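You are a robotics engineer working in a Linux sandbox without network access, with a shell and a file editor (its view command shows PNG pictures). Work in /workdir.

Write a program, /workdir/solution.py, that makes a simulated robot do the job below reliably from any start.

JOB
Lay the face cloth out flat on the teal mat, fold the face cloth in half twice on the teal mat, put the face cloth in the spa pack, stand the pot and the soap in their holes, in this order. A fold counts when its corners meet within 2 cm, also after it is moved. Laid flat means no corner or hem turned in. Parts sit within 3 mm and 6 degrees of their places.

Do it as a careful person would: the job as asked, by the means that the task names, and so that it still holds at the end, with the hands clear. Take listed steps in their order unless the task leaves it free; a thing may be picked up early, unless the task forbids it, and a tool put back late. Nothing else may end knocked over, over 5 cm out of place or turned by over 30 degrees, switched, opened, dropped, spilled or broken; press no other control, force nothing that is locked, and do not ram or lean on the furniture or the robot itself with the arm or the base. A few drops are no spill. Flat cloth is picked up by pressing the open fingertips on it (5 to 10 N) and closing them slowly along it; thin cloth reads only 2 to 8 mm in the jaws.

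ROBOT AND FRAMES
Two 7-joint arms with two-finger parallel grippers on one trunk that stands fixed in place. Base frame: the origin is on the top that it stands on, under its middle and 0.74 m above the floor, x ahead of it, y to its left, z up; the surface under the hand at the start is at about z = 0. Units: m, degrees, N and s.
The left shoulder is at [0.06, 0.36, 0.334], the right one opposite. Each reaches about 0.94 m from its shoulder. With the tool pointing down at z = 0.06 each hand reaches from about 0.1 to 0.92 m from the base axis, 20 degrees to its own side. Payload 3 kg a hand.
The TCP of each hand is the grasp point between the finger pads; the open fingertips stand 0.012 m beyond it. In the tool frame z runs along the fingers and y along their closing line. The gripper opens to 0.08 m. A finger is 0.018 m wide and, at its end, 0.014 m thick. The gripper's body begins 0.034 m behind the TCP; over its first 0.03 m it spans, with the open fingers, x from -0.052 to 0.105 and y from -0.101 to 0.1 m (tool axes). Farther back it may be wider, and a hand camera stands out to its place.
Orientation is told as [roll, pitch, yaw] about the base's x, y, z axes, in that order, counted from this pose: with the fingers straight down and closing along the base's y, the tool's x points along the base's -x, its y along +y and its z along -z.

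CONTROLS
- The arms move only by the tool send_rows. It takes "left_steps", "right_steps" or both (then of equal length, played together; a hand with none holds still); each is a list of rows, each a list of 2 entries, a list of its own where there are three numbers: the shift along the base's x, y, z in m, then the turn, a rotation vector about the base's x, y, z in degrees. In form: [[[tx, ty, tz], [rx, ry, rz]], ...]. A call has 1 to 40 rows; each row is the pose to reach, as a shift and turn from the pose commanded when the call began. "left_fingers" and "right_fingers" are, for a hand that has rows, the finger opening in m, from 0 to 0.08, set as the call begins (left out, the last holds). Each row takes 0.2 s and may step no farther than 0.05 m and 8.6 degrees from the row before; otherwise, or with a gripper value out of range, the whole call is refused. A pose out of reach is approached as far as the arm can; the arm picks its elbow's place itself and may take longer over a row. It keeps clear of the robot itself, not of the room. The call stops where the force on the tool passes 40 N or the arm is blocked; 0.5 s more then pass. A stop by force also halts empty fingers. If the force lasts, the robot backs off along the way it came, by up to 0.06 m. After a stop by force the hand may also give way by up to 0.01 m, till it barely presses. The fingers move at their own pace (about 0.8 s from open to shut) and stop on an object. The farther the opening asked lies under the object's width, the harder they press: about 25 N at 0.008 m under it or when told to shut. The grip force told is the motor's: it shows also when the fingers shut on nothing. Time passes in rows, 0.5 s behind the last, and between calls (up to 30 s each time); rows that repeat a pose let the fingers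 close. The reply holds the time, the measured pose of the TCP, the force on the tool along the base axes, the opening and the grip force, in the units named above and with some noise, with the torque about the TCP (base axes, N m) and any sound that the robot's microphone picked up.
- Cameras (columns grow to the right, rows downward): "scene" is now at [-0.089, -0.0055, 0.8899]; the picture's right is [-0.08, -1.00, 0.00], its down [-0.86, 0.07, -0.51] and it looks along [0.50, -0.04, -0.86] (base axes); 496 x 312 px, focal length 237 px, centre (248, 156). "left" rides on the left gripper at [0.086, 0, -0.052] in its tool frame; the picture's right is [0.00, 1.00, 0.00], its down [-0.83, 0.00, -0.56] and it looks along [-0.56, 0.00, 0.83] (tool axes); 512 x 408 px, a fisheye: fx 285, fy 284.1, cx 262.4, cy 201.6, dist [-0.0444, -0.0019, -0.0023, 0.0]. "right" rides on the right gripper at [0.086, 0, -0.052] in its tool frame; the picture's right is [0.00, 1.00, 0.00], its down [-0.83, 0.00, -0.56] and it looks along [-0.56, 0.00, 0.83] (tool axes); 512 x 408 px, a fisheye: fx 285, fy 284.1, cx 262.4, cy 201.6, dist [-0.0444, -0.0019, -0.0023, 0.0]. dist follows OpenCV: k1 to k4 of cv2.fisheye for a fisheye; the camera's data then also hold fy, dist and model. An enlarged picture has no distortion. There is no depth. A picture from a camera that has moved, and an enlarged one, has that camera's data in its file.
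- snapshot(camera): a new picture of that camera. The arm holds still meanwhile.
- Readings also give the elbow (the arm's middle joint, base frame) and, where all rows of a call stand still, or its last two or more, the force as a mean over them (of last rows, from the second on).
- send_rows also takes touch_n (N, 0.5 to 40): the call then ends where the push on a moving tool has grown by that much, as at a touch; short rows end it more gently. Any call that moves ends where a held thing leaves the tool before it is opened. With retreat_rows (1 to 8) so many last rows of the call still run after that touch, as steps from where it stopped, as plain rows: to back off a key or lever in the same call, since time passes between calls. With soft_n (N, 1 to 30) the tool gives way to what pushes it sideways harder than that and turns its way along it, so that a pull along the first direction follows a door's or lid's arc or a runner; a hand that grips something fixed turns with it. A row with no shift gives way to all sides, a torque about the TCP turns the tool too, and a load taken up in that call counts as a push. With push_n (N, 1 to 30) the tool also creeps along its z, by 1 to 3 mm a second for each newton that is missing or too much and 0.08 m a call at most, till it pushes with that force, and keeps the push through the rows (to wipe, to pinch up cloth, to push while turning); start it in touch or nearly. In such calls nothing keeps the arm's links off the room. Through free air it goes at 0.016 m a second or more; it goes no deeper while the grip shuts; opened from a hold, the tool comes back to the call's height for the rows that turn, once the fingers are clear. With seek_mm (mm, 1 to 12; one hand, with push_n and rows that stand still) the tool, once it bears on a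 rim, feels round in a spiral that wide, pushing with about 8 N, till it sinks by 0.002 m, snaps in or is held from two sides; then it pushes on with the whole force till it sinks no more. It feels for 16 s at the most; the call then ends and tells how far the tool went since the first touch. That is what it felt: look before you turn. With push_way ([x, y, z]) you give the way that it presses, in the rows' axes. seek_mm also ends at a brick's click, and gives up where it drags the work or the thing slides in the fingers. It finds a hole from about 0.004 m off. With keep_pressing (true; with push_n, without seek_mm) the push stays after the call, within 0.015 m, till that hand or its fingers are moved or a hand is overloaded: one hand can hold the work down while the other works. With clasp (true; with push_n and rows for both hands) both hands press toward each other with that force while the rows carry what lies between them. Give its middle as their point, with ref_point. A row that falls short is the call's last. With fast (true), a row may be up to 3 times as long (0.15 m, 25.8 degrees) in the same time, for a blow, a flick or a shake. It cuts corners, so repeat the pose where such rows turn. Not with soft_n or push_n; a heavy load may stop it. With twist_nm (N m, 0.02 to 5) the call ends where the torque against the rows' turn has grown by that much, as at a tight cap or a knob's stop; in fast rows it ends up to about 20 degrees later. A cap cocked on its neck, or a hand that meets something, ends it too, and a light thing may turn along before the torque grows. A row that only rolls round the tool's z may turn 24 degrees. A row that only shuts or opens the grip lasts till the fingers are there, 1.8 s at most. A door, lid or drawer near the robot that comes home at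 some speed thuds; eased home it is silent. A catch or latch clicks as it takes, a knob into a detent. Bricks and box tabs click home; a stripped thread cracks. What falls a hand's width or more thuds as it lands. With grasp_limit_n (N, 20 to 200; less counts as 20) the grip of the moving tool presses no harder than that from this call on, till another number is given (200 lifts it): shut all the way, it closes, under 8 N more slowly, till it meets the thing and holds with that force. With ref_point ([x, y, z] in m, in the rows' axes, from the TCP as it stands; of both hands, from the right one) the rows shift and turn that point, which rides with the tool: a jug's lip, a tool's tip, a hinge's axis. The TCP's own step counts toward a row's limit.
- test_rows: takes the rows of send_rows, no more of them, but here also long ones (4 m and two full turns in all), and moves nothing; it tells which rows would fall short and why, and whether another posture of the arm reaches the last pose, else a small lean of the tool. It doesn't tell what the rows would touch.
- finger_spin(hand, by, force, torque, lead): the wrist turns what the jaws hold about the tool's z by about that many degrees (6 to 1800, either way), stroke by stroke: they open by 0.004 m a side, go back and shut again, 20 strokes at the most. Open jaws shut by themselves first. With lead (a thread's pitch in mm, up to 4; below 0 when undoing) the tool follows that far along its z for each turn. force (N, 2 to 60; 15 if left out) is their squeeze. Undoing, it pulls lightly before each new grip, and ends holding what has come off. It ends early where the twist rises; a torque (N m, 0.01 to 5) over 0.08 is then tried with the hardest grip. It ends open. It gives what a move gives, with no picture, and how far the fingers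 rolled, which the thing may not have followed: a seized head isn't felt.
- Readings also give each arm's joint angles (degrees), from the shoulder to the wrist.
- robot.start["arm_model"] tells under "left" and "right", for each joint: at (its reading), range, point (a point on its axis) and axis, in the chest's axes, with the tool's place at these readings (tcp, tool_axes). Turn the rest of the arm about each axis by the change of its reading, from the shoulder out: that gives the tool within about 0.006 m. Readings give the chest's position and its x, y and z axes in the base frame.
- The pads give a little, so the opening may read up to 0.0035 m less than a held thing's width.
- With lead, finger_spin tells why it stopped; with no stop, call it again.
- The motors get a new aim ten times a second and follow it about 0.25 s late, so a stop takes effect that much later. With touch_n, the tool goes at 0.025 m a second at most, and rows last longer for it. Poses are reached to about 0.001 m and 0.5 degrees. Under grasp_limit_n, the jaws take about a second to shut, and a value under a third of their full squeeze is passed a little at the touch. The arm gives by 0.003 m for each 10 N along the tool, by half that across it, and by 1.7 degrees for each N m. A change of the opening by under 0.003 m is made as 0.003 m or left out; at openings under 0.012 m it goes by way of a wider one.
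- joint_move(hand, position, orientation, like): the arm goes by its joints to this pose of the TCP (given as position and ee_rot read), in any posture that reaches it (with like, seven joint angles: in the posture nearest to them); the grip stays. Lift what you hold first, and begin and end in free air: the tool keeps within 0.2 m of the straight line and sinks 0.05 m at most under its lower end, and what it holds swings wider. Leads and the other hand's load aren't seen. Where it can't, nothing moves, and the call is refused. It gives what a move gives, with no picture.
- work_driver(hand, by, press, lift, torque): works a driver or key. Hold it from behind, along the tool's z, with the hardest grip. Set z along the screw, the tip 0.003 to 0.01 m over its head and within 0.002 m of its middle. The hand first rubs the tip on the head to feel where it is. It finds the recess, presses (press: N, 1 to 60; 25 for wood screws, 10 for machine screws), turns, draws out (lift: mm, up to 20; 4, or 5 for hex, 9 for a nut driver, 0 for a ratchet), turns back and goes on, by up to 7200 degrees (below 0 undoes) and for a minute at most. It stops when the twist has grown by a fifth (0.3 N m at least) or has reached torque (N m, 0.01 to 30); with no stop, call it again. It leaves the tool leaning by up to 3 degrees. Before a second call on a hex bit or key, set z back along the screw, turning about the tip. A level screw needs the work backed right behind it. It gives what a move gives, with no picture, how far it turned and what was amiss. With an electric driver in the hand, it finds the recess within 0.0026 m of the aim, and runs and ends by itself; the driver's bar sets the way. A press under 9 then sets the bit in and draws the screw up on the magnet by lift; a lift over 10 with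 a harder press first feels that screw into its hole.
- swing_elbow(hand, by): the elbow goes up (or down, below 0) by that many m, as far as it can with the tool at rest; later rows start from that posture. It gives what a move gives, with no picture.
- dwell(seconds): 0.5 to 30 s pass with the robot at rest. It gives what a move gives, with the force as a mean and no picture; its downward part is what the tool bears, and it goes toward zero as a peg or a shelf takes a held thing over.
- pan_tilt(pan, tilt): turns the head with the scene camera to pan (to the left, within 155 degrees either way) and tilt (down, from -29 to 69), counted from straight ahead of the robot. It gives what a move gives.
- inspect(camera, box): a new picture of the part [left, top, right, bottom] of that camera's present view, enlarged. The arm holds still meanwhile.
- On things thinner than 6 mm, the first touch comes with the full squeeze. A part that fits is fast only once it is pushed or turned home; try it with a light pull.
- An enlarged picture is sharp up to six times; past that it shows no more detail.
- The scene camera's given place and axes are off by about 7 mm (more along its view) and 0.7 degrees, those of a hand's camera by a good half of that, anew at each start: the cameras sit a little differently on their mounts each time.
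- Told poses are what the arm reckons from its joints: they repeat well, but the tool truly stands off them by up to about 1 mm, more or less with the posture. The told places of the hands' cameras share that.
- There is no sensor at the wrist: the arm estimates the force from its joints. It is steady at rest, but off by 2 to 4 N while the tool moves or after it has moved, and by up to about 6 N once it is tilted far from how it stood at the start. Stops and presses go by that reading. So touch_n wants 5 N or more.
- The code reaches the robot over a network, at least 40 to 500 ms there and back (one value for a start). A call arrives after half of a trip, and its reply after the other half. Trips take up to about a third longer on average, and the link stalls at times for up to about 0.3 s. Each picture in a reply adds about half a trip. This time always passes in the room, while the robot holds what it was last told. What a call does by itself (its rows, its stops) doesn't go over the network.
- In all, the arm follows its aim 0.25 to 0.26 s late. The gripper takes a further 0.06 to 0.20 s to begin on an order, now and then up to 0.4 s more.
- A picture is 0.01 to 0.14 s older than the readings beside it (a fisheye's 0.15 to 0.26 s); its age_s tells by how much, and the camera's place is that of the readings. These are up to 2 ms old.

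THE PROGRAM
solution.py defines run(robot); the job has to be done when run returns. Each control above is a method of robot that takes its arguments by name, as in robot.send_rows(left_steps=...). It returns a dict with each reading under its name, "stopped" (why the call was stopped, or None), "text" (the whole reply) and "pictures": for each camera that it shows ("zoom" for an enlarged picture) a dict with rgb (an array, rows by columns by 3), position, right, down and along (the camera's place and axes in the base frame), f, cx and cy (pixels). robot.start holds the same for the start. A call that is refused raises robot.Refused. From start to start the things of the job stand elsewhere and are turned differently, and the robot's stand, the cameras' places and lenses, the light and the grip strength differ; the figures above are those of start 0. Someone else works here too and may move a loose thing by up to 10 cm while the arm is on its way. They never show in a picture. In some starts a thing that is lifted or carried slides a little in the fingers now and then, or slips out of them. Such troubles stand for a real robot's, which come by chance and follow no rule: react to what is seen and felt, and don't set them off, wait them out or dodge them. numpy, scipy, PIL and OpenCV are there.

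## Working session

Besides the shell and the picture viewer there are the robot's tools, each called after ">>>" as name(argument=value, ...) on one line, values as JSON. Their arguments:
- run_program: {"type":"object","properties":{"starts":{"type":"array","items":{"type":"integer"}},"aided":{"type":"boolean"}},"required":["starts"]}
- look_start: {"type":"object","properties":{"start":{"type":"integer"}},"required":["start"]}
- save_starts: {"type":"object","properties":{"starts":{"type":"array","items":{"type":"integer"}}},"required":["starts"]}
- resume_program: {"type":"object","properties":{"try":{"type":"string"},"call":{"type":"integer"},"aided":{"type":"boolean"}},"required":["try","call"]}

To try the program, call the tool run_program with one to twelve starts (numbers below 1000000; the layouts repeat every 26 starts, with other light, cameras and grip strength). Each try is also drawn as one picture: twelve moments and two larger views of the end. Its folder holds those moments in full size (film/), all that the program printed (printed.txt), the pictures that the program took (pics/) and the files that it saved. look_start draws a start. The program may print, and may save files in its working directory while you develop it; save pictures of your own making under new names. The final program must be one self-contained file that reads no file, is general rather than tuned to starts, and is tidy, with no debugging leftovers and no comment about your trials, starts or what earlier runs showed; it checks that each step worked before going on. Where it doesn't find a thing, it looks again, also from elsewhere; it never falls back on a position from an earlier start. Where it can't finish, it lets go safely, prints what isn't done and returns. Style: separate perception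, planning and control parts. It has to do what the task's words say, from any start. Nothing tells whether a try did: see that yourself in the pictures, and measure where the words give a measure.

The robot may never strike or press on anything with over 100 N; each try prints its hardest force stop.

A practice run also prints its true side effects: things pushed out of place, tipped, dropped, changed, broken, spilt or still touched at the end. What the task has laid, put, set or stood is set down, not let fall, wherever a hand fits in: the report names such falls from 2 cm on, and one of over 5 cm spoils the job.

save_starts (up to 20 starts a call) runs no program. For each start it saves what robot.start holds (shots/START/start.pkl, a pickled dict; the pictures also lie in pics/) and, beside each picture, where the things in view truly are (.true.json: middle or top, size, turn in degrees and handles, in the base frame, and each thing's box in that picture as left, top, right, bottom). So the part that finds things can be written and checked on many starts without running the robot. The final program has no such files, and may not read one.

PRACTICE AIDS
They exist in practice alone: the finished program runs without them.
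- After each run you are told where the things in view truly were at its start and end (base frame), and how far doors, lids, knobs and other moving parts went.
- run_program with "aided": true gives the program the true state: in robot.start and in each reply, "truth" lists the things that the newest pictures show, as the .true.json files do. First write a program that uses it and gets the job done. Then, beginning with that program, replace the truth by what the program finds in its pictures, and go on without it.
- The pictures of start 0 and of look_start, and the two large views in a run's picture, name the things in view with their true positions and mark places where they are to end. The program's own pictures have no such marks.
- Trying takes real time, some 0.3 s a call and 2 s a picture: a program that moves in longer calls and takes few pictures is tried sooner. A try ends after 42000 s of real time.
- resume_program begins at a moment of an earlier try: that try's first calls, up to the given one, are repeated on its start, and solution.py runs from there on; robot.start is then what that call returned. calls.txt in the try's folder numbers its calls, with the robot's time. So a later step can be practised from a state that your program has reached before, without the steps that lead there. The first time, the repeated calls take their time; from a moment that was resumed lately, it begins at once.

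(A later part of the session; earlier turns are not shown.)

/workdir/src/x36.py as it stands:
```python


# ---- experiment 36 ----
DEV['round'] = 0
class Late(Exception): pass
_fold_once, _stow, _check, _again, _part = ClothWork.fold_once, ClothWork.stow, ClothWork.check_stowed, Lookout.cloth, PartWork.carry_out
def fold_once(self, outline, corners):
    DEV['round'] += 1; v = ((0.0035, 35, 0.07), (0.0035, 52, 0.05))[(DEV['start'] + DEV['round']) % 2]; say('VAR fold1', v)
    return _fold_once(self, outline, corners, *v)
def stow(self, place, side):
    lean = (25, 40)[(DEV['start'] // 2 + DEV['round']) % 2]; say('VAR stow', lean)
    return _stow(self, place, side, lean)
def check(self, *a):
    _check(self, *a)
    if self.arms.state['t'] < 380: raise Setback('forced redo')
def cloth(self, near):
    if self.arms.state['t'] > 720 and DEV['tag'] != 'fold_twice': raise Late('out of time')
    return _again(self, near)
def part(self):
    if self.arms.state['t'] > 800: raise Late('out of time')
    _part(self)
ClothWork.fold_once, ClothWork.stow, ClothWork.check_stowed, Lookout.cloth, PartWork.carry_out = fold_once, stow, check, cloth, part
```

```bash
cd /workdir && cat src/parts/b_see.py src/parts/c_cloth.py
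```

```text
# ======================================================================================
# Perception
# ======================================================================================

@dataclass
class Camera:
    """What has been learnt about a camera: its colour cast and its shift and turn on its mount."""
    cast: np.ndarray = None
    mount: np.ndarray = field(default_factory=lambda: np.zeros(6))


class Grid:
    """A level raster over the table; columns run along x and rows along y."""

    def __init__(self, xs, ys, cell):
        self.cell = cell
        self.xy = np.stack(np.meshgrid(np.arange(*xs, cell), np.arange(*ys, cell)), -1)

    @classmethod
    def around(cls, centre, half, cell):
        return cls(centre[0] + np.array([-half, half]), centre[1] + np.array([-half, half]), cell)

    def world(self, pixels):
        return self.xy[0, 0] + np.asarray(pixels, float) * self.cell

    def blobs(self, mask, least_area):
        """The outlines (counter-clockwise) and areas of the mask's patches, the largest first."""
        contours = cv2.findContours(mask.astype(np.uint8), cv2.RETR_EXTERNAL, cv2.CHAIN_APPROX_NONE)[0]
        found = [(self.world(c[::-1, 0]), cv2.contourArea(c) * self.cell ** 2) for c in contours]
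        return sorted((blob for blob in found if blob[1] >= least_area), key=lambda blob: -blob[1])


TABLE = Grid(*WORKSPACE, 0.002)


class View:
    """One picture, with the means to look up what it shows at points of the base frame."""

    def __init__(self, picture, camera, wrist=None):
        self.picture, self.camera, self.wrist = picture, camera, wrist
        self.rgb = np.asarray(picture['rgb'], np.float32)
        if camera.cast is None:
            camera.cast = self.colour_cast()

    def pose(self, mount=None):
        """The camera's place and its axes (as rows), put right for how it sits on its mount."""
        mount = self.camera.mount if mount is None else mount
        place = np.array(self.picture['position'], float)
        axes = np.array([self.picture[name] for name in ('right', 'down', 'along')], float)
        if self.wrist is None:
            return place, axes
        return place + self.wrist.apply(mount[:3]), Rotation.from_rotvec(self.wrist.apply(mount[3:])).apply(axes)

    @property
    def place(self):
        return self.pose()[0]

    def project(self, points):
        place, axes = self.pose()
        x, y, z = np.moveaxis((points - place) @ axes.T, -1, 0)
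        lens = self.picture
        if lens.get('model') == 'fisheye':
            radius = np.hypot(x, y) + 1e-12
            angle = np.arctan2(radius, z)
            scale = angle * (1 + sum(k * angle ** (2 * i + 2) for i, k in enumerate(lens['dist']))) / radius
        else:
            scale = 1 / np.maximum(z, 1e-6)
        return np.stack([lens['cx'] + lens['f'] * x * scale, lens['cy'] + lens.get('fy', lens['f']) * y * scale], -1)

    def sees(self, points):
        """Which points lie in the picture and clear of the hand's own fingers."""
        pixels = self.project(points)
        seen = ((pixels > 2) & (pixels < np.array(self.rgb.shape[1::-1]) - 2)).all(-1)
        if self.wrist is not None:
            rays = (points - self.place) @ self.wrist.as_matrix()
            seen &= rays[..., 0] < -1.15 * rays[..., 2]
            if self.picture.get('model') == 'fisheye':
                seen &= np.linalg.norm(pixels - (self.picture['cx'], self.picture['cy']), axis=-1) < 270
        return seen

    def sample(self, image, points):
        pixels = self.project(points) - 0.5
        return map_coordinates(image, [pixels[..., 1], pixels[..., 0]], order=1, mode='nearest')

    @cached_property
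    def logs(self):
        return np.log(cv2.GaussianBlur(self.rgb, (0, 0), 0.7) + 8)

    def colour_cast(self):
        """The tint of the grey table top."""
        points = raised(TABLE.xy[::4, ::4].reshape(-1, 2), 0)
        points = points[self.sees(points)]
        logs = np.stack([self.sample(self.logs[..., i], points) for i in range(3)], -1)
        tints = (logs[:, [0, 2]] - logs[:, [1]])[(logs[:, 1] > np.log(70)) & (logs.max(1) < np.log(255))]
        cast = np.zeros(2)
        for radius in (0.2, 0.12, 0.06):
            near = tints[np.linalg.norm(tints - cast, axis=1) < radius]
            cast = np.median(near, 0) if len(near) else cast
        return cast

    @cached_property
    def light(self):
        return self.logs.mean(-1)

    @cached_property
    def red(self):
        return self.logs[..., 0] - self.logs[..., 1] - self.camera.cast[0]

    @cached_property
    def blue(self):
        return self.logs[..., 2] - self.logs[..., 1] - self.camera.cast[1]

    def shows(self, colour, points):
        """Which points show the given colour."""
        red, blue = self.sample(self.red, points), self.sample(self.blue, points)
        tests = {
            'pink': lambda: (red > 0.14) & (blue > -0.12),
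            'teal': lambda: (red < -0.16) & (blue > -0.08),
            'green': lambda: (red < -0.04) & (blue < -0.13),
            'yellow': lambda: (red > 0.05) & (blue < -0.4),
            'blue': lambda: (blue > 0.15) & (blue + red > 0.05),
            'grey': lambda: np.hypot(red, blue) < 0.1,
        }
        return tests[colour]()

    def mask(self, colour, grid, z):
        points = raised(grid.xy, z)
        return self.shows(colour, points) & self.sees(points)

    def edges(self, raster, blur):
        """How steeply the brightness changes over a raster of points."""
        return gaussian_gradient_magnitude(self.sample(self.logs[..., 1], raster), blur) * self.sees(raster)

    def steps(self, image, points, normals, reach):
        """How far along each level normal the image falls off most steeply, and by how much."""
        offsets = np.linspace(-reach, reach, 41)
        profiles = self.sample(image, points[:, None] + offsets[None, :, None] * raised(normals, 0)[:, None])
        pixel = np.median(np.linalg.norm(points - self.place, axis=1)) / self.picture['f']
        spread = max(0.8 * pixel / (offsets[1] - offsets[0]), 1.0)
        fall = -gaussian_filter1d(profiles, spread, axis=1, order=1, mode='nearest')
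        rows, best = np.arange(len(points)), fall[:, 1:-1].argmax(1) + 1
        before, peak, after = fall[rows, best - 1], fall[rows, best], fall[rows, best + 1]
        fraction = np.clip(0.5 * (before - after) / np.minimum(before - 2 * peak + after, -1e-9), -1, 1)
        strength = np.where((peak >= before) & (peak >= after), peak * spread * 2.5, 0)
        return offsets[best] + fraction * (offsets[1] - offsets[0]), strength


def tidy(mask, opening=3, closing=3):
    mask = cv2.morphologyEx(mask.astype(np.uint8), cv2.MORPH_OPEN, np.ones((opening, opening), np.uint8))
    return cv2.morphologyEx(mask, cv2.MORPH_CLOSE, np.ones((closing, closing), np.uint8))


# ---- the mat, and the hand cameras by it ----

def find_mat(view):
    for outline, area in TABLE.blobs(tidy(view.mask('teal', TABLE, 0), 5), 0.5 * MAT ** 2):
        frame, size = enclosing_box(outline)
        if np.abs(size - MAT).max() < 0.04:
            return Frame(frame.centre, nearest_turn(frame.yaw, 0, 90))
    return None


def mat_edge_rays(view, mat, reach):
    """Rays to the mat's edge in the camera's axes, and the edge's normals in the mat's axes."""
    local, normals = box_outline((MAT, MAT), margin=0.012, step=0.006)
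    points, outward = raised(mat.world(local), 0), normals @ mat.axes
    offsets, strength = view.steps(-view.logs[..., 0], points, outward, reach)
    points = points + raised(outward * offsets[:, None], 0)
    aside = raised(outward * 0.005, 0)
    good = (strength > 0.15) & view.sees(points + aside) & view.shows('teal', points - aside)
    good &= view.shows('grey', points + aside)
    place, axes = view.pose()
    return (points[good] - place) @ axes.T, normals[good]


def calibrate(views, mat):
    """Fit the mat's place and the cameras' seats to the mat's edges; the cameras are updated."""
    cameras = list({id(view.camera): view.camera for view in views}.values())
    slots = [3 + 6 * [id(camera) for camera in cameras].index(id(view.camera)) for view in views]
    doubt = np.tile([0.004] * 3 + [0.007] * 3, len(cameras))
    state = np.concatenate([mat.centre, [np.radians(mat.yaw)], *[camera.mount for camera in cameras]])
    for reach in (0.02, 0.006, 0.003):
        edges = [mat_edge_rays(view, mat, reach) for view in views]

        def misfit(state):
            frame, misses = Frame(state[:2], np.degrees(state[2])), []
            for view, slot, (rays, normals) in zip(views, slots, edges):
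                place, axes = view.pose(state[slot:slot + 6])
                rays = rays @ axes
                hits = place[:2] - rays[:, :2] * place[2] / rays[:, 2:]
                misses.append(((frame.local(hits) * normals).sum(1) - MAT / 2) / 0.0006)
            return np.concatenate(misses + [state[3:] / doubt])

        state = least_squares(misfit, state, loss='soft_l1' if reach > 0.01 else 'cauchy', x_scale=0.005).x
        mat = Frame(state[:2], np.degrees(state[2]))
        for view, slot in zip(views, slots):
            view.camera.mount = state[slot:slot + 6]
    misses = misfit(state)[:-len(doubt)]
    return mat if np.sum(np.abs(misses) < 2) > 40 * len(views) else None


# ---- rigid things ----

@dataclass
class Edge:
    """The outline of a block or a hole between two heights; its image is high inside and low outside."""
    outline: tuple
    low: float
    high: float
    image: callable
    hollow: bool = False

    def trace(self, view, frame, reach):
        """The outline's points that the view shows: where they belong, their normals, and the rays' ends."""
        local, normals = self.outline
        points, outward = frame.world(local), normals @ frame.axes
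        wall_shows = (((view.place[:2] - points) * outward).sum(1) > 0) != self.hollow
        points = raised(points, frame.z + np.where(wall_shows, self.low, self.high))
        offsets, strength = view.steps(self.image(view), points, outward, reach)
        found = strength > max(0.08, 0.3 * np.percentile(strength, 75))
        ends = points[found] + raised(outward * offsets[:, None], 0)[found]
        towards = view.place - ends
        return local[found], normals[found], ends[:, :2], towards[:, :2] / towards[:, 2:]


def fit_frame(views, frame, edge, reaches, turn=True, lift=False):
    """Move the frame till the edge matches the pictures; gives it and the share of the edge that fits."""
    for reach in reaches:
        local, normals, ends, slopes = map(np.concatenate, zip(*[edge.trace(view, frame, reach) for view in views]))
        if len(local) < 12:
            return frame, 0.0

        def moved(change):
            return Frame(frame.centre + change[:2], frame.yaw + turn * change[2] * 1000, frame.z + lift * change[3])

        def misfit(change):
            seen = moved(change).local(ends + slopes * lift * change[3])
            return np.append(((seen - local) * normals).sum(1) - change[4], change[2:] * (0.01, 0.05, 1 + 3 * lift))

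        fit = least_squares(misfit, np.zeros(5), loss='cauchy', f_scale=reach / 5, x_scale=0.001)
        frame = moved(fit.x)
    return frame, float(np.sum(np.abs(fit.fun[:-3]) < 0.0012) / (len(views) * len(edge.outline[0])))


def match_rim(grid, image, size, yaws):
    """The frame in which a rectangle's outline covers the highest mean of the image, and that mean."""
    half = int(length(size) / 2 / grid.cell) + 2
    image = np.pad(image.astype(np.float32), half)
    outline = box_outline(size, margin=0.012, step=grid.cell)[0]
    best = (None, -np.inf)
    for yaw in yaws:
        stencil = np.zeros((2 * half + 1,) * 2, np.float32)
        columns, rows = np.rint(Frame(np.zeros(2), yaw).world(outline) / grid.cell + half).astype(int).T
        stencil[rows, columns] = 1
        _, score, _, spot = cv2.minMaxLoc(cv2.matchTemplate(image, stencil / stencil.sum(), cv2.TM_CCORR))
        if score > best[1]:
            best = (Frame(grid.world(spot), float(yaw)), score)
    return best


def find_tray(view, near):
    """The tray by its bright rim, headed to the left."""
    grid = Grid.around(near, 0.24, 0.002)
    points = raised(grid.xy, TRAY_RIM - 0.001)
    light = cv2.GaussianBlur(view.sample(view.light, points), (0, 0), 0.8)
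    ridge = np.minimum(cv2.morphologyEx(light, cv2.MORPH_TOPHAT, np.ones((7, 7), np.uint8)), 0.2) * view.sees(points)
    frame, score = match_rim(grid, ridge, np.array(TRAY) - 0.004, np.arange(0, 180, 1.5))
    return frame if score > 0.07 else None


def find_pack(view):
    """The pack by its green walls, headed towards its end with the holes."""
    green = view.mask('green', TABLE, PACK_RIM - 0.004).astype(np.float32)
    frame, score = match_rim(TABLE, cv2.GaussianBlur(green, (0, 0), 1.5), np.array(PACK) - 0.005, range(0, 180, 3))
    if score < 0.3:
        return None
    end = np.array([(x, y) for x in (0.075, 0.128) for y in np.linspace(-0.08, 0.08, 17)])
    teal = [view.shows('teal', raised(frame.world(end * sign), INSERT_TOP)).mean() for sign in (1, -1)]
    return Frame(frame.centre, frame.yaw + 180 * (teal[1] > teal[0])) if max(teal) > 0.25 else None


def hole_edge(part):
    return Edge(part.hole_outline(), HOLE_FLOOR, INSERT_TOP, lambda view: view.light, hollow=True)


def fit_pack(view, pack):
    """The pack's frame from a picture taken above it."""
    rim = Edge(box_outline(PACK, margin=0.01), 0, PACK_RIM, lambda view: -view.blue)
    pack, share = fit_frame([view], pack, rim, (0.012, 0.005, 0.003))
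    return pack if share > 0.4 else None


def fit_hole(view, pack, part):
    """The pack's frame, put right so that the part's hole lies where a close picture shows it."""
    pack, share = fit_frame([view], pack, hole_edge(part), (0.007, 0.003, 0.002), turn=not part.is_round)
    return pack if share > 0.6 else None


def spot_part(view, part, z):
    """The part's rough frame, from the patches of its colour taken to lie at that height."""
    mask = view.mask(part.colour, TABLE, z)
    spread = cv2.dilate(mask.astype(np.uint8), np.ones((int(0.7 * max(part.size) / TABLE.cell),) * 2, np.uint8))
    count, labels = cv2.connectedComponents(spread)
    patches = sorted((TABLE.xy[mask & (labels == label)] for label in range(1, count)), key=len, reverse=True)
    for patch in patches:
        frame, size = enclosing_box(patch)
        if len(patch) * TABLE.cell ** 2 > 0.15 * np.prod(part.size) and size[0] < max(part.size) + 0.05:
            return Frame(frame.centre, frame.yaw - 90, z - part.height)
    return None


def fit_part(views, part, frame, lift=False):
    """The frame of the upright part, and the share of its outline that fits."""
    if part.is_round:
        edge = Edge(part.outline(), part.height - LID, part.height, lambda view: view.blue - 0.5 * view.light)
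    else:
        edge = Edge(part.outline(), 0, part.height, lambda view: -view.blue)
    return fit_frame(views, frame, edge, (0.009, 0.005, 0.003, 0.002), not part.is_round, lift)


# ---- the cloth ----

@dataclass
class Corner:
    point: np.ndarray
    angle: float
    index: int


class Outline:
    """The cloth's outline from above: evenly spaced points, counter-clockwise."""
    STEP = 0.001

    def __init__(self, points, area):
        ring = gaussian_filter1d(points, 1.5, axis=0, mode='wrap')
        ring = np.vstack([ring, ring[:1]])
        way = np.concatenate([[0], np.cumsum(np.linalg.norm(np.diff(ring, axis=0), axis=1))])
        self.points = np.stack([np.interp(np.arange(0, way[-1], self.STEP), way, ring[:, i]) for i in (0, 1)], 1)
        self.area = area
        self.box, self.size = enclosing_box(self.points)

    def stretch(self, first, last):
        return self.points[np.arange(first, last + 1) % len(self.points)]

    def between(self, a, b):
        return self.stretch(a.index, a.index + (b.index - a.index) % len(self.points))

    def line(self, first, last):
        points = self.stretch(first, last)
        along = np.linalg.svd(points - points.mean(0))[2][0]
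        return points.mean(0), along * np.sign(along @ (points[-1] - points[0]))

    @cached_property
    def corners(self):
        """The sharp outward bends, each where the lines of its two hems cross."""
        ahead = np.roll(self.points, -22, 0) - self.points
        behind = self.points - np.roll(self.points, 22, 0)
        bend = (np.degrees(np.arctan2(*ahead.T[::-1]) - np.arctan2(*behind.T[::-1])) + 150) % 360 - 150
        peaks = (bend > 40) & (bend >= maximum_filter1d(bend, 51, mode='wrap'))
        corners = []
        for i in np.flatnonzero(peaks):
            (p, into), (q, out) = self.line(i - 30, i - 6), self.line(i + 6, i + 30)
            crossing = p + into * np.linalg.lstsq(np.stack([into, -out], 1), q - p, rcond=None)[0][0]
            point = crossing if length(crossing - self.points[i]) < 0.006 else self.points[i]
            corners.append(Corner(point, 180 - (heading(out) - heading(into)) % 360, i))
        return corners

    def bulge(self, a, b):
        """How far the outline strays from the straight line between two corners."""
        return float(np.abs((self.between(a, b) - a.point) @ left_of(direction(b.point - a.point))).max())

    def ripple(self, a, b):
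        """The size of the worst small kink in the hem between two corners."""
        hem = self.between(a, b)[8:-8] @ left_of(direction(b.point - a.point))
        return float(np.abs(hem - gaussian_filter1d(hem, 10, mode='nearest'))[8:-8].max()) if len(hem) > 30 else 0.0

    def depth(self, point):
        """How far inside the outline the point lies."""
        return cv2.pointPolygonTest(np.float32(self.points * 1000), (point * 1000).tolist(), True) / 1000

    def reach(self, point, way, width=0.009):
        """How far the cloth extends from the point along a direction, within a lane of that half-width."""
        lane = self.points[np.abs((self.points - point) @ left_of(way)) < width]
        along = (lane - point) @ way
        return float(np.median(along[along > along.max() - 0.012])) if len(lane) else 0.0


def find_cloth(views, z, grid=TABLE):
    """The outline of what all views that see a point take for cloth there, at that height."""
    points = raised(grid.xy, z)
    seen = np.array([view.sees(points) for view in views])
    pink = np.array([view.shows('pink', points) for view in views])
    blobs = grid.blobs(tidy((pink | ~seen).all(0) & seen.any(0), 5), 0.05 * CLOTH ** 2)
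    return Outline(*blobs[0]) if blobs else None


def cloth_in_tray(view, tray):
    outline = find_cloth([view], TRAY_RIM / 2, Grid.around(tray.centre, 0.24, 0.002))
    return outline if outline and tray.covers(outline.box.centre, TRAY) else None


def flat_corners(outline, slack=0.0):
    """The four corners, counter-clockwise, if the outline is that of the whole cloth lying flat."""
    corners = sorted(outline.corners, key=lambda corner: corner.angle)[:4]
    corners.sort(key=lambda corner: corner.index)
    if len(corners) < 4 or outline.area < 0.96 * CLOTH ** 2:
        return None
    for a, b in zip(corners, corners[1:] + corners[:1]):
        if abs(length(a.point - b.point) - CLOTH) > 0.0095 + slack or not 68 < a.angle < 100:
            return None
        if outline.bulge(a, b) > 0.016 or outline.ripple(a, b) > 0.002:
            return None
    return np.array([corner.point for corner in corners])


@dataclass
class Stack:
    """Folded cloth. Its frame's x points from the first crease to the hems, and its y along that crease."""
    outline: Outline
    frame: Frame
    views: list
    top: float

    @classmethod
    def seen(cls, views, near, yaw, top):
        outline = find_cloth(views, top - LAYER / 2, Grid.around(near, 0.24, 0.001))
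        if outline is None:
            raise Setback('the folded cloth is not where it was left')
        return cls(outline, Frame(outline.box.centre, nearest_turn(outline.box.yaw, yaw, 90)), views, top)

    def extent(self, axis, sign, lane):
        """How far the cloth reaches from the middle along one of its axes, in the lane at that offset."""
        start = self.frame.centre + self.frame.axes[1 - axis] * lane
        return self.outline.reach(start, self.frame.axes[axis] * sign, 0.006)

    def tip(self, side):
        """How far any layer reaches along the frame's axes, at the hems' corner on that side."""
        local = self.frame.local(self.outline.points) * (1, side)
        return local[local.sum(1) > local.sum(1).max() - 0.025].max(0) * (1, side)

    def is_curled(self):
        """Whether an edge runs across the middle of the top face."""
        middle = raised(self.frame.world(Grid.around(np.zeros(2), 0.048, 0.0005).xy), self.top)
        return np.percentile(self.views[0].edges(middle, 1.5), 99) > 0.033


def corner_gap(square, side, views):
    """How far apart the cloth's four corners lie, from sharp views of them of which the first is from above.

    The top corner is that of the top face, and the next two make the silhouette.
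    The lowest is out of sight, and is taken to lie as far in as the folds' thickness draws it.
    """
    grid = Grid((-0.055, 0.015), (-0.055, 0.015), 0.00025)
    plane = Frame(square.frame.world(square.tip(side)), square.frame.yaw).world(grid.xy * (1, side))
    edges = np.max([view.edges(raised(plane, square.top), 1.2) for view in views], 0)
    faces = grid.blobs(tidy(edges < 0.021, 9, 1), 0.02 ** 2)
    cloth = grid.blobs(tidy(views[0].shows('pink', raised(plane, square.top - 0.011)), 5, 5), 0.02 ** 2)
    if not faces or not cloth:
        return np.inf
    top_face = min((face for face, _ in faces), key=lambda face: face.sum(1).min())
    second, third = outermost(cloth[0][0], 25), outermost(cloth[0][0], 65)
    corners = (second - (0.010, 0.004), second, third, outermost(top_face, 45) + 0.0012)
    return max(length(a - b) for a, b in itertools.combinations(corners, 2))


def check_strip(strip):
    """The cloth must be folded in half, hem on hem."""
    widths = [strip.extent(0, 1, lane) + strip.extent(0, -1, lane) for lane in (-0.12, 0.12)]
    if strip.outline.area > 0.545 * CLOTH ** 2 or not 0.295 < strip.outline.size[0] < 0.325 or max(widths) > 0.158:
        raise Setback('the corners do not meet after the first fold')


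def check_in_bay(square, pack):
    bay = Frame(pack.world(BAY), pack.yaw)
    if np.abs(bay.local(square.outline.points)).max() > 0.11:
        raise Setback('the cloth does not lie within the bay')
```

```bash
cd /workdir && cat src/parts/d_plan.py
```

```text
# ======================================================================================
# Planning. A pose is (x, y, z, yaw, pitch, roll); a waypoint maps hands to poses; a path lists waypoints.
# ======================================================================================

SAFE_HEIGHT = 0.10
FINGERTIP = 0.012
GRIP_HEIGHT = 0.0275
CARRY_HEIGHT = 0.046
X, Y = np.eye(2)


def pose(xy, z, yaw, pitch=0.0, roll=0.0):
    return np.array([*xy, z, yaw, pitch, roll])


PARKED = {'left': pose((0.44, 0.62), 0.29, 0), 'right': pose((0.56, -0.48), 0.29, 20)}


def solo(hand, *poses):
    return [{hand: each} for each in poses]


def at_height(waypoint, z):
    return {hand: np.array([*each[:2], z, *each[3:]]) for hand, each in waypoint.items()}


def at_least(waypoint, z):
    return {hand: np.array([*each[:2], max(each[2], z), *each[3:]]) for hand, each in waypoint.items()}


def natural_yaw(hand, xy, yaw, period=360):
    """The yaw, changed by whole periods to lie nearest to the middle of the wrist's range at that place."""
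    return nearest_turn(yaw, heading(xy - SHOULDER[hand]) + (-45 if hand == 'left' else 45), period)


def abreast(middle, gap, z, line=90.0, lean=0.0):
    """Both hands side by side on a line, closing across it, with their cameras outward."""
    half = unit(line) * gap / 2
    return {'left': pose(middle + half, z, line - 180, roll=lean), 'right': pose(middle - half, z, line, roll=-lean)}


def overhead(point, z, yaw, pitch=25):
    """The pose that puts the hand's camera above the point."""
    return pose(point + unit(yaw) * (unit(pitch) @ (0.086, -0.052)), z, yaw, pitch)


def within_reach(hand, xy, z):
    """The point, drawn towards the shoulder as far as a hand that points down at that height needs."""
    away = xy - SHOULDER[hand]
    return SHOULDER[hand] + direction(away) * min(length(away), 0.075 + np.sqrt(0.70 ** 2 - (z - 0.127) ** 2))


def interpolate(path, step, turn):
    """The path's waypoints after the first, filled in so that no hand steps or turns by more than that."""
    dense = []
    for a, b in zip(path, path[1:]):
        count = max(max(length((b[h] - a[h])[:3]) / step, np.abs(b[h] - a[h])[3:].sum() / turn) for h in a)
        count = int(np.ceil(count - 0.01))
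        dense += [{h: a[h] + (b[h] - a[h]) * (i + 1) / count for h in a} for i in range(count)]
    return dense or path[-1:]


def orientation(each):
    return Rotation.from_euler('xyz', each[:2:-1], degrees=True)


def as_rows(waypoints, start):
    """The waypoints as the robot takes them: shifts and turns from the start."""
    return {f'{hand}_steps': [[(way[hand] - first)[:3].tolist(),
                               (orientation(way[hand]) * orientation(first).inv()).as_rotvec(degrees=True).tolist()]
                              for way in waypoints] for hand, first in start.items()}


# ---- the tray ----

def clearing_shift(tray, site):
    """A push, nearly square to the tray's left wall, that leaves the cloth room round the site."""
    way = unit(np.clip(-73, tray.yaw - 198, tray.yaw - 162))
    rim = tray.world(box_outline(TRAY)[0]) - site + X * 0.02
    pushes = np.arange(0, 0.2, 0.002)
    return way * next((push for push in pushes if (np.abs(rim + way * push) > (0.21, 0.192)).any(1).all()), 0.2)


def shove_path(tray, shift):
    """Open fingers, flat against the tray's left wall from outside or from inside, move it by the shift."""
    out = tray.axes[0] * -np.sign(shift @ tray.axes[0])
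    touch, shift = tray.world((TRAY[0] / 2 - 0.002, 0)) + out * 0.011, shift - out * 0.004
    return solo('left', *[pose(xy, 0.028, tray.yaw - 180)
                          for xy in (touch + out * 0.018, touch, touch + shift, touch + shift + out * 0.015)])


def tray_grip(tray, outline, side):
    """The spot on the cloth's corner in the tray's left near (side 1) or left far (side -1) angle."""
    points = np.minimum(tray.local(outline.points) * (1, side), np.array(TRAY) / 2)
    corner = points[np.argmax(points.sum(1))]
    return tray.world(np.minimum(corner - (0.022, 0.018), (0.046, 0.083)) * (1, side))


def aside_of(grip, other):
    """Where the left hand takes its corner, to make room for the right hand at the other one."""
    way = left_of(direction(other - SHOULDER['right']))
    return grip + way * max(0.06, 0.19 - (grip - SHOULDER['right']) @ way)


# ---- laying the cloth out ----

@dataclass
class Hold:
    """Two spots at which to take the cloth, near the ends of what is taken for a hem."""
    left: np.ndarray
    right: np.ndarray
    inward: np.ndarray
    is_hem: bool

    @property
    def waypoint(self):
        span = self.left - self.right
        return abreast((self.left + self.right) / 2, length(span), 0, nearest_turn(heading(span), 90))

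    @property
    def laying_way(self):
        """1 if the held hem is to end at the mat's far side, -1 at its near side."""
        return np.sign(self.inward @ left_of(self.left - self.right))


def spot_on_cloth(outline, ideal, jaw_line, opening, walls):
    """The spot nearest to the ideal one at which both fingertips stand on the cloth, clear of the walls."""
    jaws = Frame(np.zeros(2), heading(jaw_line))
    tips, fingers = jaws.world(box_corners((opening, 0.018))), np.outer((1, 0, -1), jaws.axes[0]) * (opening / 2 + 0.007)

    def has_room(spot):
        return all(clearance(spot + finger, walls) > 0.022 for finger in fingers)

    for spot in sorted(Grid.around(ideal, 0.05, 0.002).xy.reshape(-1, 2), key=lambda spot: length(spot - ideal)):
        if all(outline.depth(spot + tip) > 0.001 for tip in tips) and has_room(spot):
            return spot
    return ideal if has_room(ideal) else None


def holds(outline, opening, walls, avoid, jitter):
    """Ways to take the cloth by two corners, those most like the ends of one hem first."""
    rated = []
    for a, b in itertools.permutations(outline.corners, 2):
        span = b.point - a.point
        inward = left_of(direction(span))
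        if not 0.19 < length(span) < 0.37 or (outline.box.centre - a.point) @ inward < 0:
            continue
        flaw = (abs(a.angle - 88) + abs(b.angle - 88)) / 25 + abs(length(span) - CLOTH) / 0.02
        flaw += min(outline.bulge(a, b) / 0.015, 3)
        cost = flaw + 2 * abs(direction(span)[0]) + jitter()
        cost += 1.5 * sum(length(corner.point - spot) < 0.06 for corner in (a, b) for spot in avoid)
        rated.append((cost, flaw, a.point, b.point, inward))
    for _, flaw, a, b, inward in sorted(rated, key=lambda entry: entry[0]):
        along, inset = direction(b - a) * 0.016, inward * (0.003 + opening / 2)
        spots = [spot_on_cloth(outline, ideal, inward, opening, walls) for ideal in (a + along + inset, b - along + inset)]
        if all(spot is not None for spot in spots) and length(spots[0] - spots[1]) > 0.185:
            yield Hold(*sorted(spots, key=heading, reverse=True), inward, flaw < 2)


def has_stalled(areas):
    """Whether the last few lays, by the share of the cloth that showed before each, have brought no gain."""
    back = 3 if areas[-1] < 0.6 else 5
    return len(areas) >= back and areas[-1] < min(areas[-back] + 0.04, 0.85)


def lifting_path(hold, site):
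    """Peel the cloth up by its held hem till it hangs at the side of the mat where the laying begins."""
    span, middle = hold.left - hold.right, (hold.left + hold.right) / 2
    line = nearest_turn(heading(span), 90)
    return [abreast(middle, length(span), 0.06, line), abreast(middle + hold.inward * 0.15, length(span), 0.25, line),
            abreast(site - X * hold.laying_way * 0.2, length(span), 0.33)]


def laying_path(site, way, gap, inset, release):
    """Draw the hanging cloth over the mat, lowering it, so that it comes to lie round the site."""
    end = site + X * way * (CLOTH / 2 - inset - 0.012 - (release - 0.05) / 2)
    return [abreast(end - X * way * back, gap, z)
            for back, z in ((0.31, 0.33), (0.30, 0.29), (0.05, release + 0.013), (0, release))]


def loose_spots(outline, opening, walls, jitter):
    """Spots at which one hand may take the cloth, far corners first, each with its jaw line."""
    middle = outline.box.centre
    tips = sorted((corner.point for corner in outline.corners), key=lambda point: -point[0] - jitter())
    ideals = [(tip + direction(middle - tip) * (0.015 + opening / 2), direction(middle - tip)) for tip in tips]
    for ideal, jaw_line in ideals + [(middle, X), (middle, Y)]:
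        spot = spot_on_cloth(outline, ideal, jaw_line, opening, walls)
        if spot is not None:
            yield spot, jaw_line


def draping_path(hand, start, site):
    """Let the cloth hang from one hand and draw it out on the mat."""
    yaw = natural_yaw(hand, site, start[3], 180)
    stations = (((start[:2] + site) / 2, 0.42), (site + X * 0.15, 0.45), (site + X * 0.15, 0.34), (site - X * 0.13, 0.05))
    return solo(hand, pose(within_reach(hand, start[:2], 0.26), max(start[2], 0.26), start[3]),
                *[pose(within_reach(hand, xy, z), z, yaw) for xy, z in stations])


# ---- folding and stowing it ----

def square_frame(corners):
    sides = np.roll(corners, -1, 0) - corners
    return Frame(corners.mean(0), np.mean([nearest_turn(heading(side), 0, 90) for side in sides]))


def turning_side(corners):
    """Which end of the strip to turn over: the one at which the cloth's own skew leaves the lower layer longer."""
    left, right = (corners[np.argsort(-side * corners[:, 1])[:2]] for side in (1, -1))
    along = direction(left.sum(0) - right.sum(0))
    skew = np.mean([np.sign(b[0] - a[0]) * (a - b) @ along for a, b in (left, right)])
    return 1 if skew > -0.0025 else -1


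def first_fold(outline, corners, site, bias, lean, drag):
    """Lift the cloth by the middles of its side hems and lay it down double, with its hems towards the robot.

    The lower layer goes round the outside of the bend, so the grips and the hands' lean give it a little more.
    """
    frame = square_frame(corners)
    local = frame.local(corners)
    spots = []
    for side in (1, -1):
        middle = frame.world(local[local[:, 1] * side > 0].mean(0) - (bias, side * 0.018))
        out = frame.axes[1] * side
        spots.append(middle - out * max(0.012 - outline.reach(middle, out), 0))
    grip, gap = Hold(*spots, X, True).waypoint, length(spots[0] - spots[1])
    stations = ((0.165 + drag, 0.173, lean), (0.14 + drag * 0.8, 0.148, lean), (0.07, 0.078, min(lean, 40)), (0.03, 0.041, 0), (0, 0.026, 0))
    hung, *lay = [abreast(site + X * (0.06 - behind), gap, z, lean=-tilt) for behind, z, tilt in stations]
    return grip, [at_height(grip, 0.10), at_height(grip, 0.17), hung], lay


def second_fold(strip, side, opening):
    """Take both layers at that end of the strip and turn them over onto its other end."""
    inset = 0.0045 + opening / 2
    start = strip.frame.world(strip.tip(side) - (0.06, side * inset))
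    end = strip.frame.world(strip.tip(-side) + (-0.054, side * (inset + opening / 2 + 0.019)))
    arc = ((0, 0), (0.03, 0.04), (0.25, 0.09), (0.5, 0.11), (0.75, 0.095), (0.95, 0.06), (1, 0.045))
    yaw = nearest_turn(strip.frame.yaw, 0, 180)
    grip, *path = solo('left', *[pose(start + (end - start) * share, z, yaw) for share, z in arc])
    return grip, path


def smoothing_path(square, side):
    """Open fingers stroke the turned half towards its end, which may have curled back."""
    yaw = nearest_turn(square.frame.yaw + 90, -90, 180)
    start, end = (square.frame.world(square.tip(-side) + (-0.04, side * back)) for back in (0.10, 0.01))
    return solo('left', pose(start, 0.07, yaw), pose(start, 0.036, yaw), pose(end, 0.036, yaw), pose(end, 0.075, yaw))


def stowing_grip(square, side):
    """Take all layers beside the second crease, which is on that side, and peel them off the mat."""
    frame = square.frame
    start, yaw = frame.world((0.02, side * (square.extent(1, side, 0) - 0.038))), frame.yaw - 90 * (1 + side)
    stations = ((0, 0), (0.01, 0.06), (0.06, 0.12), (0.06, 0.175))
    grip, *peel = solo('left', *[pose(start - frame.axes[1] * side * back, z, yaw) for back, z in stations])
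    return grip, peel


def bay_frame(pack):
    return Frame(pack.world(BAY), nearest_turn(pack.yaw, 0, 90))


def stowing_path(bay, side, lean):
    """Draw the hanging cloth in over the bay's far wall; the lean lets its top layer out."""
    low = min(lean, 25)
    stations = ((0.138, 0.175, 0), (0.14, 0.133, lean), (0.094, 0.11, lean), (0.049, 0.085, (lean + low) / 2), (0.005, 0.068, low),
                (-0.02, 0.056, low), (-0.025, 0.04, 0), (-0.027, 0.033, 0))
    return solo('left', *[pose(bay.world((x, side * 0.01)), z, bay.yaw - 90, roll=-tilt) for x, z, tilt in stations])


# ---- the pot and the soap ----

def seating_yaw(pack, part):
    return natural_yaw('left', pack.world(part.hole), pack.yaw + part.jaw_line - 90, 180)


def grasping_yaws(hand, part, frame, obstacles, opening, liked):
    """The two yaws at which the fingers fit best round the part, the one that points outward first."""
    def merit(yaw):
        tips = frame.centre + np.outer((1, -1), unit(yaw + 90)) * (opening / 2 + 0.007)
        return min(*(clearance(tip, obstacles) for tip in tips), 0.024) - abs(yaw - liked) * 1e-5

    yaw = max(liked + np.arange(-90, 90, 10), key=merit) if part.is_round else frame.yaw - 90
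    yaw = nearest_turn(yaw, heading(frame.centre - SHOULDER[hand]), 180)
    return yaw, yaw + 180


def grasping_path(hand, frame, yaw):
    """The close look from above, the last look on the way down, and the grasp."""
    return solo(hand, overhead(frame.centre, frame.z + SAFE_HEIGHT, yaw), pose(frame.centre, frame.z + 0.06, yaw),
                pose(frame.centre, frame.z + GRIP_HEIGHT, yaw))


def carrying_path(hand, places, first_yaw, yaw):
    yaws = [first_yaw] + [yaw] * (len(places) - 1)
    return solo(hand, *[pose(xy, CARRY_HEIGHT + GRIP_HEIGHT, yaw) for xy, yaw in zip(places, yaws)])


def way_to_hole(pack, part, start):
    """Places on the way to the part's hole that keep it from passing over the cloth or the other hole."""
    side = np.sign(pack.local(start)[1]) * 0.165
    if pack.covers(start, PACK):
        detour = []
    elif side * part.hole[1] > 0:
        detour = [(part.hole[0], side)]
    else:
        detour = [(0.185, side), (0.185, part.hole[1])]
    return [start, *pack.world([*detour, part.hole])]
```

```bash
cd /workdir && cat src/parts/e_arms.py
```

```text
# ======================================================================================
# Control
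# ======================================================================================

class Arms:
    """The robot, led by paths."""

    def __init__(self, robot):
        self.robot, self.state = robot, dict(robot.start)
        self.cameras = {name: Camera() for name in ('scene', *HANDS)}
        self.at_rest = True
        self.shut = dict.fromkeys(HANDS, False)

    def call(self, control, **arguments):
        try:
            reply = getattr(self.robot, control)(**arguments)
        except self.robot.Refused as refusal:
            raise Setback(f'{control} was refused: {refusal}') from refusal
        self.state.update(reply)
        return reply

    def pose(self, hand):
        position, (roll, pitch, yaw) = np.array(self.state[f'{hand}_position']), self.state[f'{hand}_ee_rot']
        return np.array([*position, natural_yaw(hand, position[:2], yaw), pitch, roll])

    def where(self, hands):
        return {hand: self.pose(hand) for hand in hands}

    def width(self, hand):
        return self.state[f'{hand}_width']

    def holds(self, hand):
        return self.shut[hand] and self.width(hand) > 0.0018

    def look(self, camera):
        """A picture, taken once the arms have come to rest."""
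        if not self.at_rest:
            self.call('dwell', seconds=0.5)
            self.at_rest = True
        picture = self.call('snapshot', camera=camera)['pictures'][camera]
        return View(picture, self.cameras[camera], orientation(self.pose(camera)) if camera in HANDS else None)

    def enlarge(self, hand, view, points):
        """A sharper picture of the part of the hand's present view that shows the points."""
        pixels = np.clip(view.project(points), 0, np.array(view.rgb.shape[1::-1]) - 1).astype(int)
        box = [*pixels.min(0).tolist(), *pixels.max(0).tolist()]
        return View(self.call('inspect', camera=hand, box=box)['pictures']['zoom'], view.camera, view.wrist)

    def fill_in(self, path, step, turn):
        path = [{hand: np.array([*each[:3], natural_yaw(hand, each[:2], each[3]), *each[4:]])
                 for hand, each in waypoint.items()} for waypoint in path]
        return interpolate([self.where(path[0]), *path], step, turn)

    def can_follow(self, path):
        rows = as_rows(self.fill_in(path, 0.15, 40)[:40], self.where(path[0]))
        return 'fall short' not in self.call('test_rows', **rows)['text']

    def send(self, waypoints, opening=None, **options):
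        """One call's worth of waypoints; tells whether the call ended early, at a touch that was asked for."""
        rows = as_rows(waypoints, self.where(waypoints[0]))
        fingers = {} if opening is None else {f'{hand}_fingers': float(opening) for hand in waypoints[0]}
        self.at_rest = False
        reason = self.call('send_rows', **rows, **fingers, **options)['stopped']
        if opening is not None:
            self.shut.update(dict.fromkeys(waypoints[0], opening == 0))
        if reason and ('left the tool' in reason or not {'touch_n', 'seek_mm'} & set(options)):
            raise Setback(reason)
        return bool(reason)

    def move(self, path, step=0.04, opening=None, **options):
        """Follow the path, closely where it ends near the table; tells whether a touch ended the move."""
        waypoints = self.fill_in(path, step, 8)
        for first in range(0, len(waypoints), 40):
            batch = waypoints[first:first + 40]
            if self.send(batch, None if first else opening, **options):
                return True
            for hand, goal in batch[-1].items():
                if length((self.pose(hand) - goal)[:3]) > (0.012 if goal[2] < 0.14 else 0.04):
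                    raise Setback('a pose is out of reach')
        return False

    def stay(self, hands, rows=1, opening=None, **options):
        return self.send([self.where(hands)] * rows, opening, **options)

    def route(self, goal):
        return [at_least(self.where(goal), SAFE_HEIGHT), at_least(goal, SAFE_HEIGHT), goal]

    def carry(self, path, step=0.04):
        """Follow the path with something in every hand that moves."""
        self.move(path, step)
        if not all(map(self.holds, path[0])):
            raise Setback('the fingers lost their hold')

    def unwind(self, hand):
        """Park the hand with the arm in a posture like its first one."""
        with suppress(Setback):
            self.move([at_least(self.where([hand]), 0.2)])
        x, y, z, yaw, pitch, roll = PARKED[hand].tolist()
        self.at_rest = False
        self.call('joint_move', hand=hand, position=[x, y, z], orientation=[roll, pitch, yaw],
                  like=list(self.robot.start[f'{hand}_joint angles']))

    def travel(self, goal, opening=None):
        """Go there by way of a safe height; an arm that gets stuck sets out again from a better posture."""
        try:
            self.move(self.route(goal), 0.045, opening)
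        except Setback:
            for hand in goal:
                self.unwind(hand)
            self.move(self.route(goal), 0.045, opening)

    def park(self, hands=HANDS):
        away = {hand: PARKED[hand] for hand in hands if length((self.pose(hand) - PARKED[hand])[:3]) > 0.02}
        if away:
            self.travel(away)

    def make_way_for(self, hands):
        self.park([hand for hand in HANDS if hand not in hands])

    def visit(self, hand, goal, opening=None):
        """One hand goes there, with the other one out of its way."""
        self.make_way_for([hand])
        self.travel({hand: goal}, opening)

    def feel_down(self, hands, floor):
        """Go straight down till the hands touch something or reach the floor; tells whether they touched."""
        return self.move([at_height(self.where(hands), floor)], 0.01, touch_n=6)

    def shift(self, hands, by, step=0.02, opening=None):
        self.move([{hand: each + (*by, 0, 0, 0) for hand, each in self.where(hands).items()}], step, opening)

    def rise(self, hands, by):
        self.shift(hands, (0, 0, by))

    def gather(self, hands, push):
        """Press the open fingertips on the cloth below and close them along it."""
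        self.feel_down(hands, FINGERTIP + 0.003)
        for _ in range(4):
            before = self.where(hands)
            self.stay(hands, 3, push_n=push)
            if all(before[hand][2] - self.pose(hand)[2] < 0.004 for hand in hands):
                break
        if any(self.pose(hand)[2] > FINGERTIP + 0.031 for hand in hands):
            raise Setback('something hard is under the fingers')
        self.stay(hands, 1, 0, push_n=push)
        stalled = [hand for hand in hands if self.state[f'{hand}_grip_force'] < 12]
        if stalled:
            self.rise(stalled, 0.002)
            self.stay(stalled, 2, 0)

    def pinch(self, grip, opening, push=8, least=0.0025, inward=None):
        """Pinch up that much cloth. Given a point to move towards, a hand that misses tries again, wider."""
        self.travel(at_height(grip, 0.065), opening)
        hands = list(grip)
        for retries in range(0 if inward is None else 2, -1, -1):
            self.gather(hands, push)
            hands = [hand for hand in hands if self.width(hand) < least]
            if not hands:
                return
            self.stay(hands, 1, opening)
            self.rise(hands, 0.025)
            if retries:
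                opening += 0.012
                self.move([{hand: each + (*direction(inward - each[:2]) * 0.011, 0, 0, 0, 0)
                            for hand, each in self.where(hands).items()}], opening=opening)
        self.stay(list(grip), 1, opening)
        raise Setback('the fingers caught too little of the cloth')

    def unpinch(self, hand, opening, shift, push=7):
        """Press the held cloth down and spread it again with the opening fingers, moving on by the shift."""
        self.stay([hand], 1, push_n=push)
        here = self.pose(hand)
        self.send(solo(hand, *[here + (*shift * share, 0, 0, 0, 0) for share in (0, 0.33, 0.67, 1, 1)]), opening, push_n=push)
        self.rise([hand], 0.04)


class Lookout:
    """Takes the cameras to where they can find and measure things."""

    def __init__(self, arms):
        self.arms = arms
        self.mat = None
        self.last_seen = {}

    def wide_views(self):
        """Views of the table from one place after another."""
        yield self.arms.look('scene')
        self.arms.park()
        yield self.arms.look('scene')
        for hand, places in (('left', ((0.42, 0.30), (0.52, 0.50), (0.50, 0.0))), ('right', ((0.42, -0.33),))):
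            for place in places:
                self.arms.visit(hand, overhead(np.array(place), 0.33, 0))
                yield self.arms.look(hand)

    def locate(self, name, spot, measure):
        """Measure the thing where it was last seen, else wherever a wide view spots it."""
        for guess in itertools.chain([self.last_seen.get(name)], map(spot, self.wide_views())):
            found = None if guess is None else measure(guess)
            if found is not None:
                self.last_seen[name] = found
                return found
        raise Setback(f'the {name} is nowhere to be seen')

    def above(self, point, z=0.25):
        hand = 'left' if point[1] > self.mat.centre[1] - 0.15 else 'right'
        x, y, z, yaw, pitch, _ = overhead(point, z, 0 if hand == 'left' else 90)
        self.arms.visit(hand, pose(within_reach(hand, np.array([x, y]), z), z, yaw, pitch))
        return self.arms.look(hand)

    def both_above(self, point, yaw=90, pitch=0):
        self.arms.travel({hand: pose(point + Y * side * 0.145, 0.29, -side * yaw, pitch)
                          for hand, side in zip(HANDS, (1, -1))})
        return [self.arms.look(hand) for hand in HANDS]

    def survey(self):
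        """Find the mat, and by its edges how the hands' cameras sit."""
        def measure(mat):
            views = self.both_above(mat.centre + X * 0.06, 0, 15)
            views += self.both_above(mat.centre, 90) + self.both_above(mat.centre, 170)
            return calibrate(views, mat)

        self.mat = self.locate('mat', find_mat, measure)

    @staticmethod
    def home_in(guess, look, spot):
        """Look at the guess till what is spotted lies there; gives its frame, or None, and the last view."""
        for _ in range(3):
            view = look(guess.centre)
            found = spot(view, guess.centre)
            if found is None or length(found.centre - guess.centre) < 0.04:
                return found, view
            guess = found
        return None, view

    def pack(self):
        def measure(guess):
            pack, view = self.home_in(guess, self.above, lambda view, _: find_pack(view))
            return pack and fit_pack(view, pack)

        return self.locate('pack', find_pack, measure)

    def tray(self):
        """The tray's frame, and the cloth's outline if it lies in there. From afar, the cloth marks the tray."""
        cloth = None

        def spot(view):
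            outline = find_cloth([view], TRAY_RIM / 2)
            return outline and outline.box

        def measure(guess):
            nonlocal cloth
            tray, view = self.home_in(guess, self.above, find_tray)
            cloth = tray and cloth_in_tray(view, tray)
            return tray

        return self.locate('tray', spot, measure), cloth

    def cloth(self, near):
        """The cloth's outline, and the views that it comes from."""
        views = self.both_above(near)
        seen = find_cloth(views, LAYER)
        if seen is None or length(seen.box.centre - near) > 0.15:
            views = []
            for view in self.wide_views():
                seen = find_cloth([view], 3 * LAYER)
                if seen is not None:
                    views = [self.above(seen.box.centre, 0.3)]
                    break
        outline = views and find_cloth(views, LAYER - 0.001, Grid.around(seen.box.centre, 0.26, 0.001))
        if not outline:
            raise Setback('the cloth is nowhere to be seen')
        return outline, views

    def strip(self, near):
        """The cloth folded once, with its hems towards the robot."""
        outline, views = self.cloth(near)
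        return Stack.seen(views, outline.box.centre, 180, 2 * LAYER - 0.001)

    def square(self, guess):
        """The cloth folded twice, from straight above."""
        near = guess.centre
        for _ in range(3):
            self.arms.visit('left', overhead(near + X * 0.01, 0.19, -170, 20))
            square = Stack.seen([self.arms.look('left')], near, guess.yaw, guess.z + 4 * LAYER - 0.001)
            if length(square.frame.centre - near) < 0.04:
                return square
            near = square.frame.centre
        raise Setback('the folded cloth is not where it was left')

    def corners(self, square, side):
        """Sharp views of the square's corner on that side: from above, then from outside."""
        frame, outward, views = square.frame, np.array([1, side]), []
        patch = raised(frame.world(square.tip(side) - outward * 0.02 + box_corners((0.08, 0.08))), square.top / 2)
        for lean in ((0, 0), (0.06, 0.06), (0.085, -0.02), (-0.02, 0.085)):
            place = frame.world(square.tip(side) + outward * (np.array(lean) - 0.005))
            self.arms.visit('left', overhead(place, 0.15, -90, 20))
            views.append(self.arms.enlarge('left', self.arms.look('left'), patch))
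        return views

    def close_up(self, point, yaw):
        self.arms.visit('left', overhead(point, SAFE_HEIGHT, yaw))
        return self.arms.look('left')

    def hole(self, pack, part):
        """The pack's frame as it best tells the part's hole."""
        view = self.close_up(pack.world(part.hole), seating_yaw(pack, part))
        return fit_hole(view, pack, part) or pack

    def part(self, part):
        """Where the part stands, from two views that also tell the height of its foot."""
        def spot(view, _=None):
            return spot_part(view, part, part.height)

        def look(point, aside=-0.06):
            hand = 'left' if length(point - SHOULDER['left']) > 0.24 else 'right'
            yaw = heading(point - SHOULDER[hand])
            self.arms.visit(hand, overhead(point + unit(yaw + 90) * aside, 0.15, yaw))
            return self.arms.look(hand)

        def measure(guess):
            guess, view = self.home_in(guess, look, spot)
            if guess is None:
                return None
            views = [view, look(guess.centre, 0.06)]
            starts = [spot_part(view, part, z + part.height) for z in (0, HOLE_FLOOR, INSERT_TOP)]
            fits = [fit_part(views, part, start or guess, lift=True) for start in starts]
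            frame, share = max(fits, key=lambda fit: fit[1])
            return frame if share > 0.45 else None

        return self.locate(part.name, spot, measure)

    def held(self, hand, part):
        """Where the part sits in the hand, from the grasp point, along and across the jaws."""
        x, y, z, yaw = self.arms.pose(hand)[:4]
        jaws = Frame(np.array([x, y]), yaw)
        frame, share = fit_part([self.arms.look(hand)], part, Frame(jaws.centre, yaw + 90, z - GRIP_HEIGHT), True)
        return jaws.local(frame.centre) if share > 0.5 else None
```

```bash
cd /workdir && sed -i "s/> 720 and/> 820 and/; s/\['t'\] > 800/['t'] > 900/" src/x36.py && cat src/x36.py | grep -n "820\|900" && tools/build.sh src/parts/z_dev.py src/x36.py && timeout 500 python3 tools/dry.py 3 | tail -3
```

```text
17:    if self.arms.state['t'] > 820 and DEV['tag'] != 'fold_twice': raise Late('out of time')
20:    if self.arms.state['t'] > 900: raise Late('out of time')
1877 solution.py
Not done: lay out, fold and stow the cloth (the cloth does not lie flat)
Not done: stand the pot in its hole
Not done: stand the soap in its hole
dry ok 443 748
```

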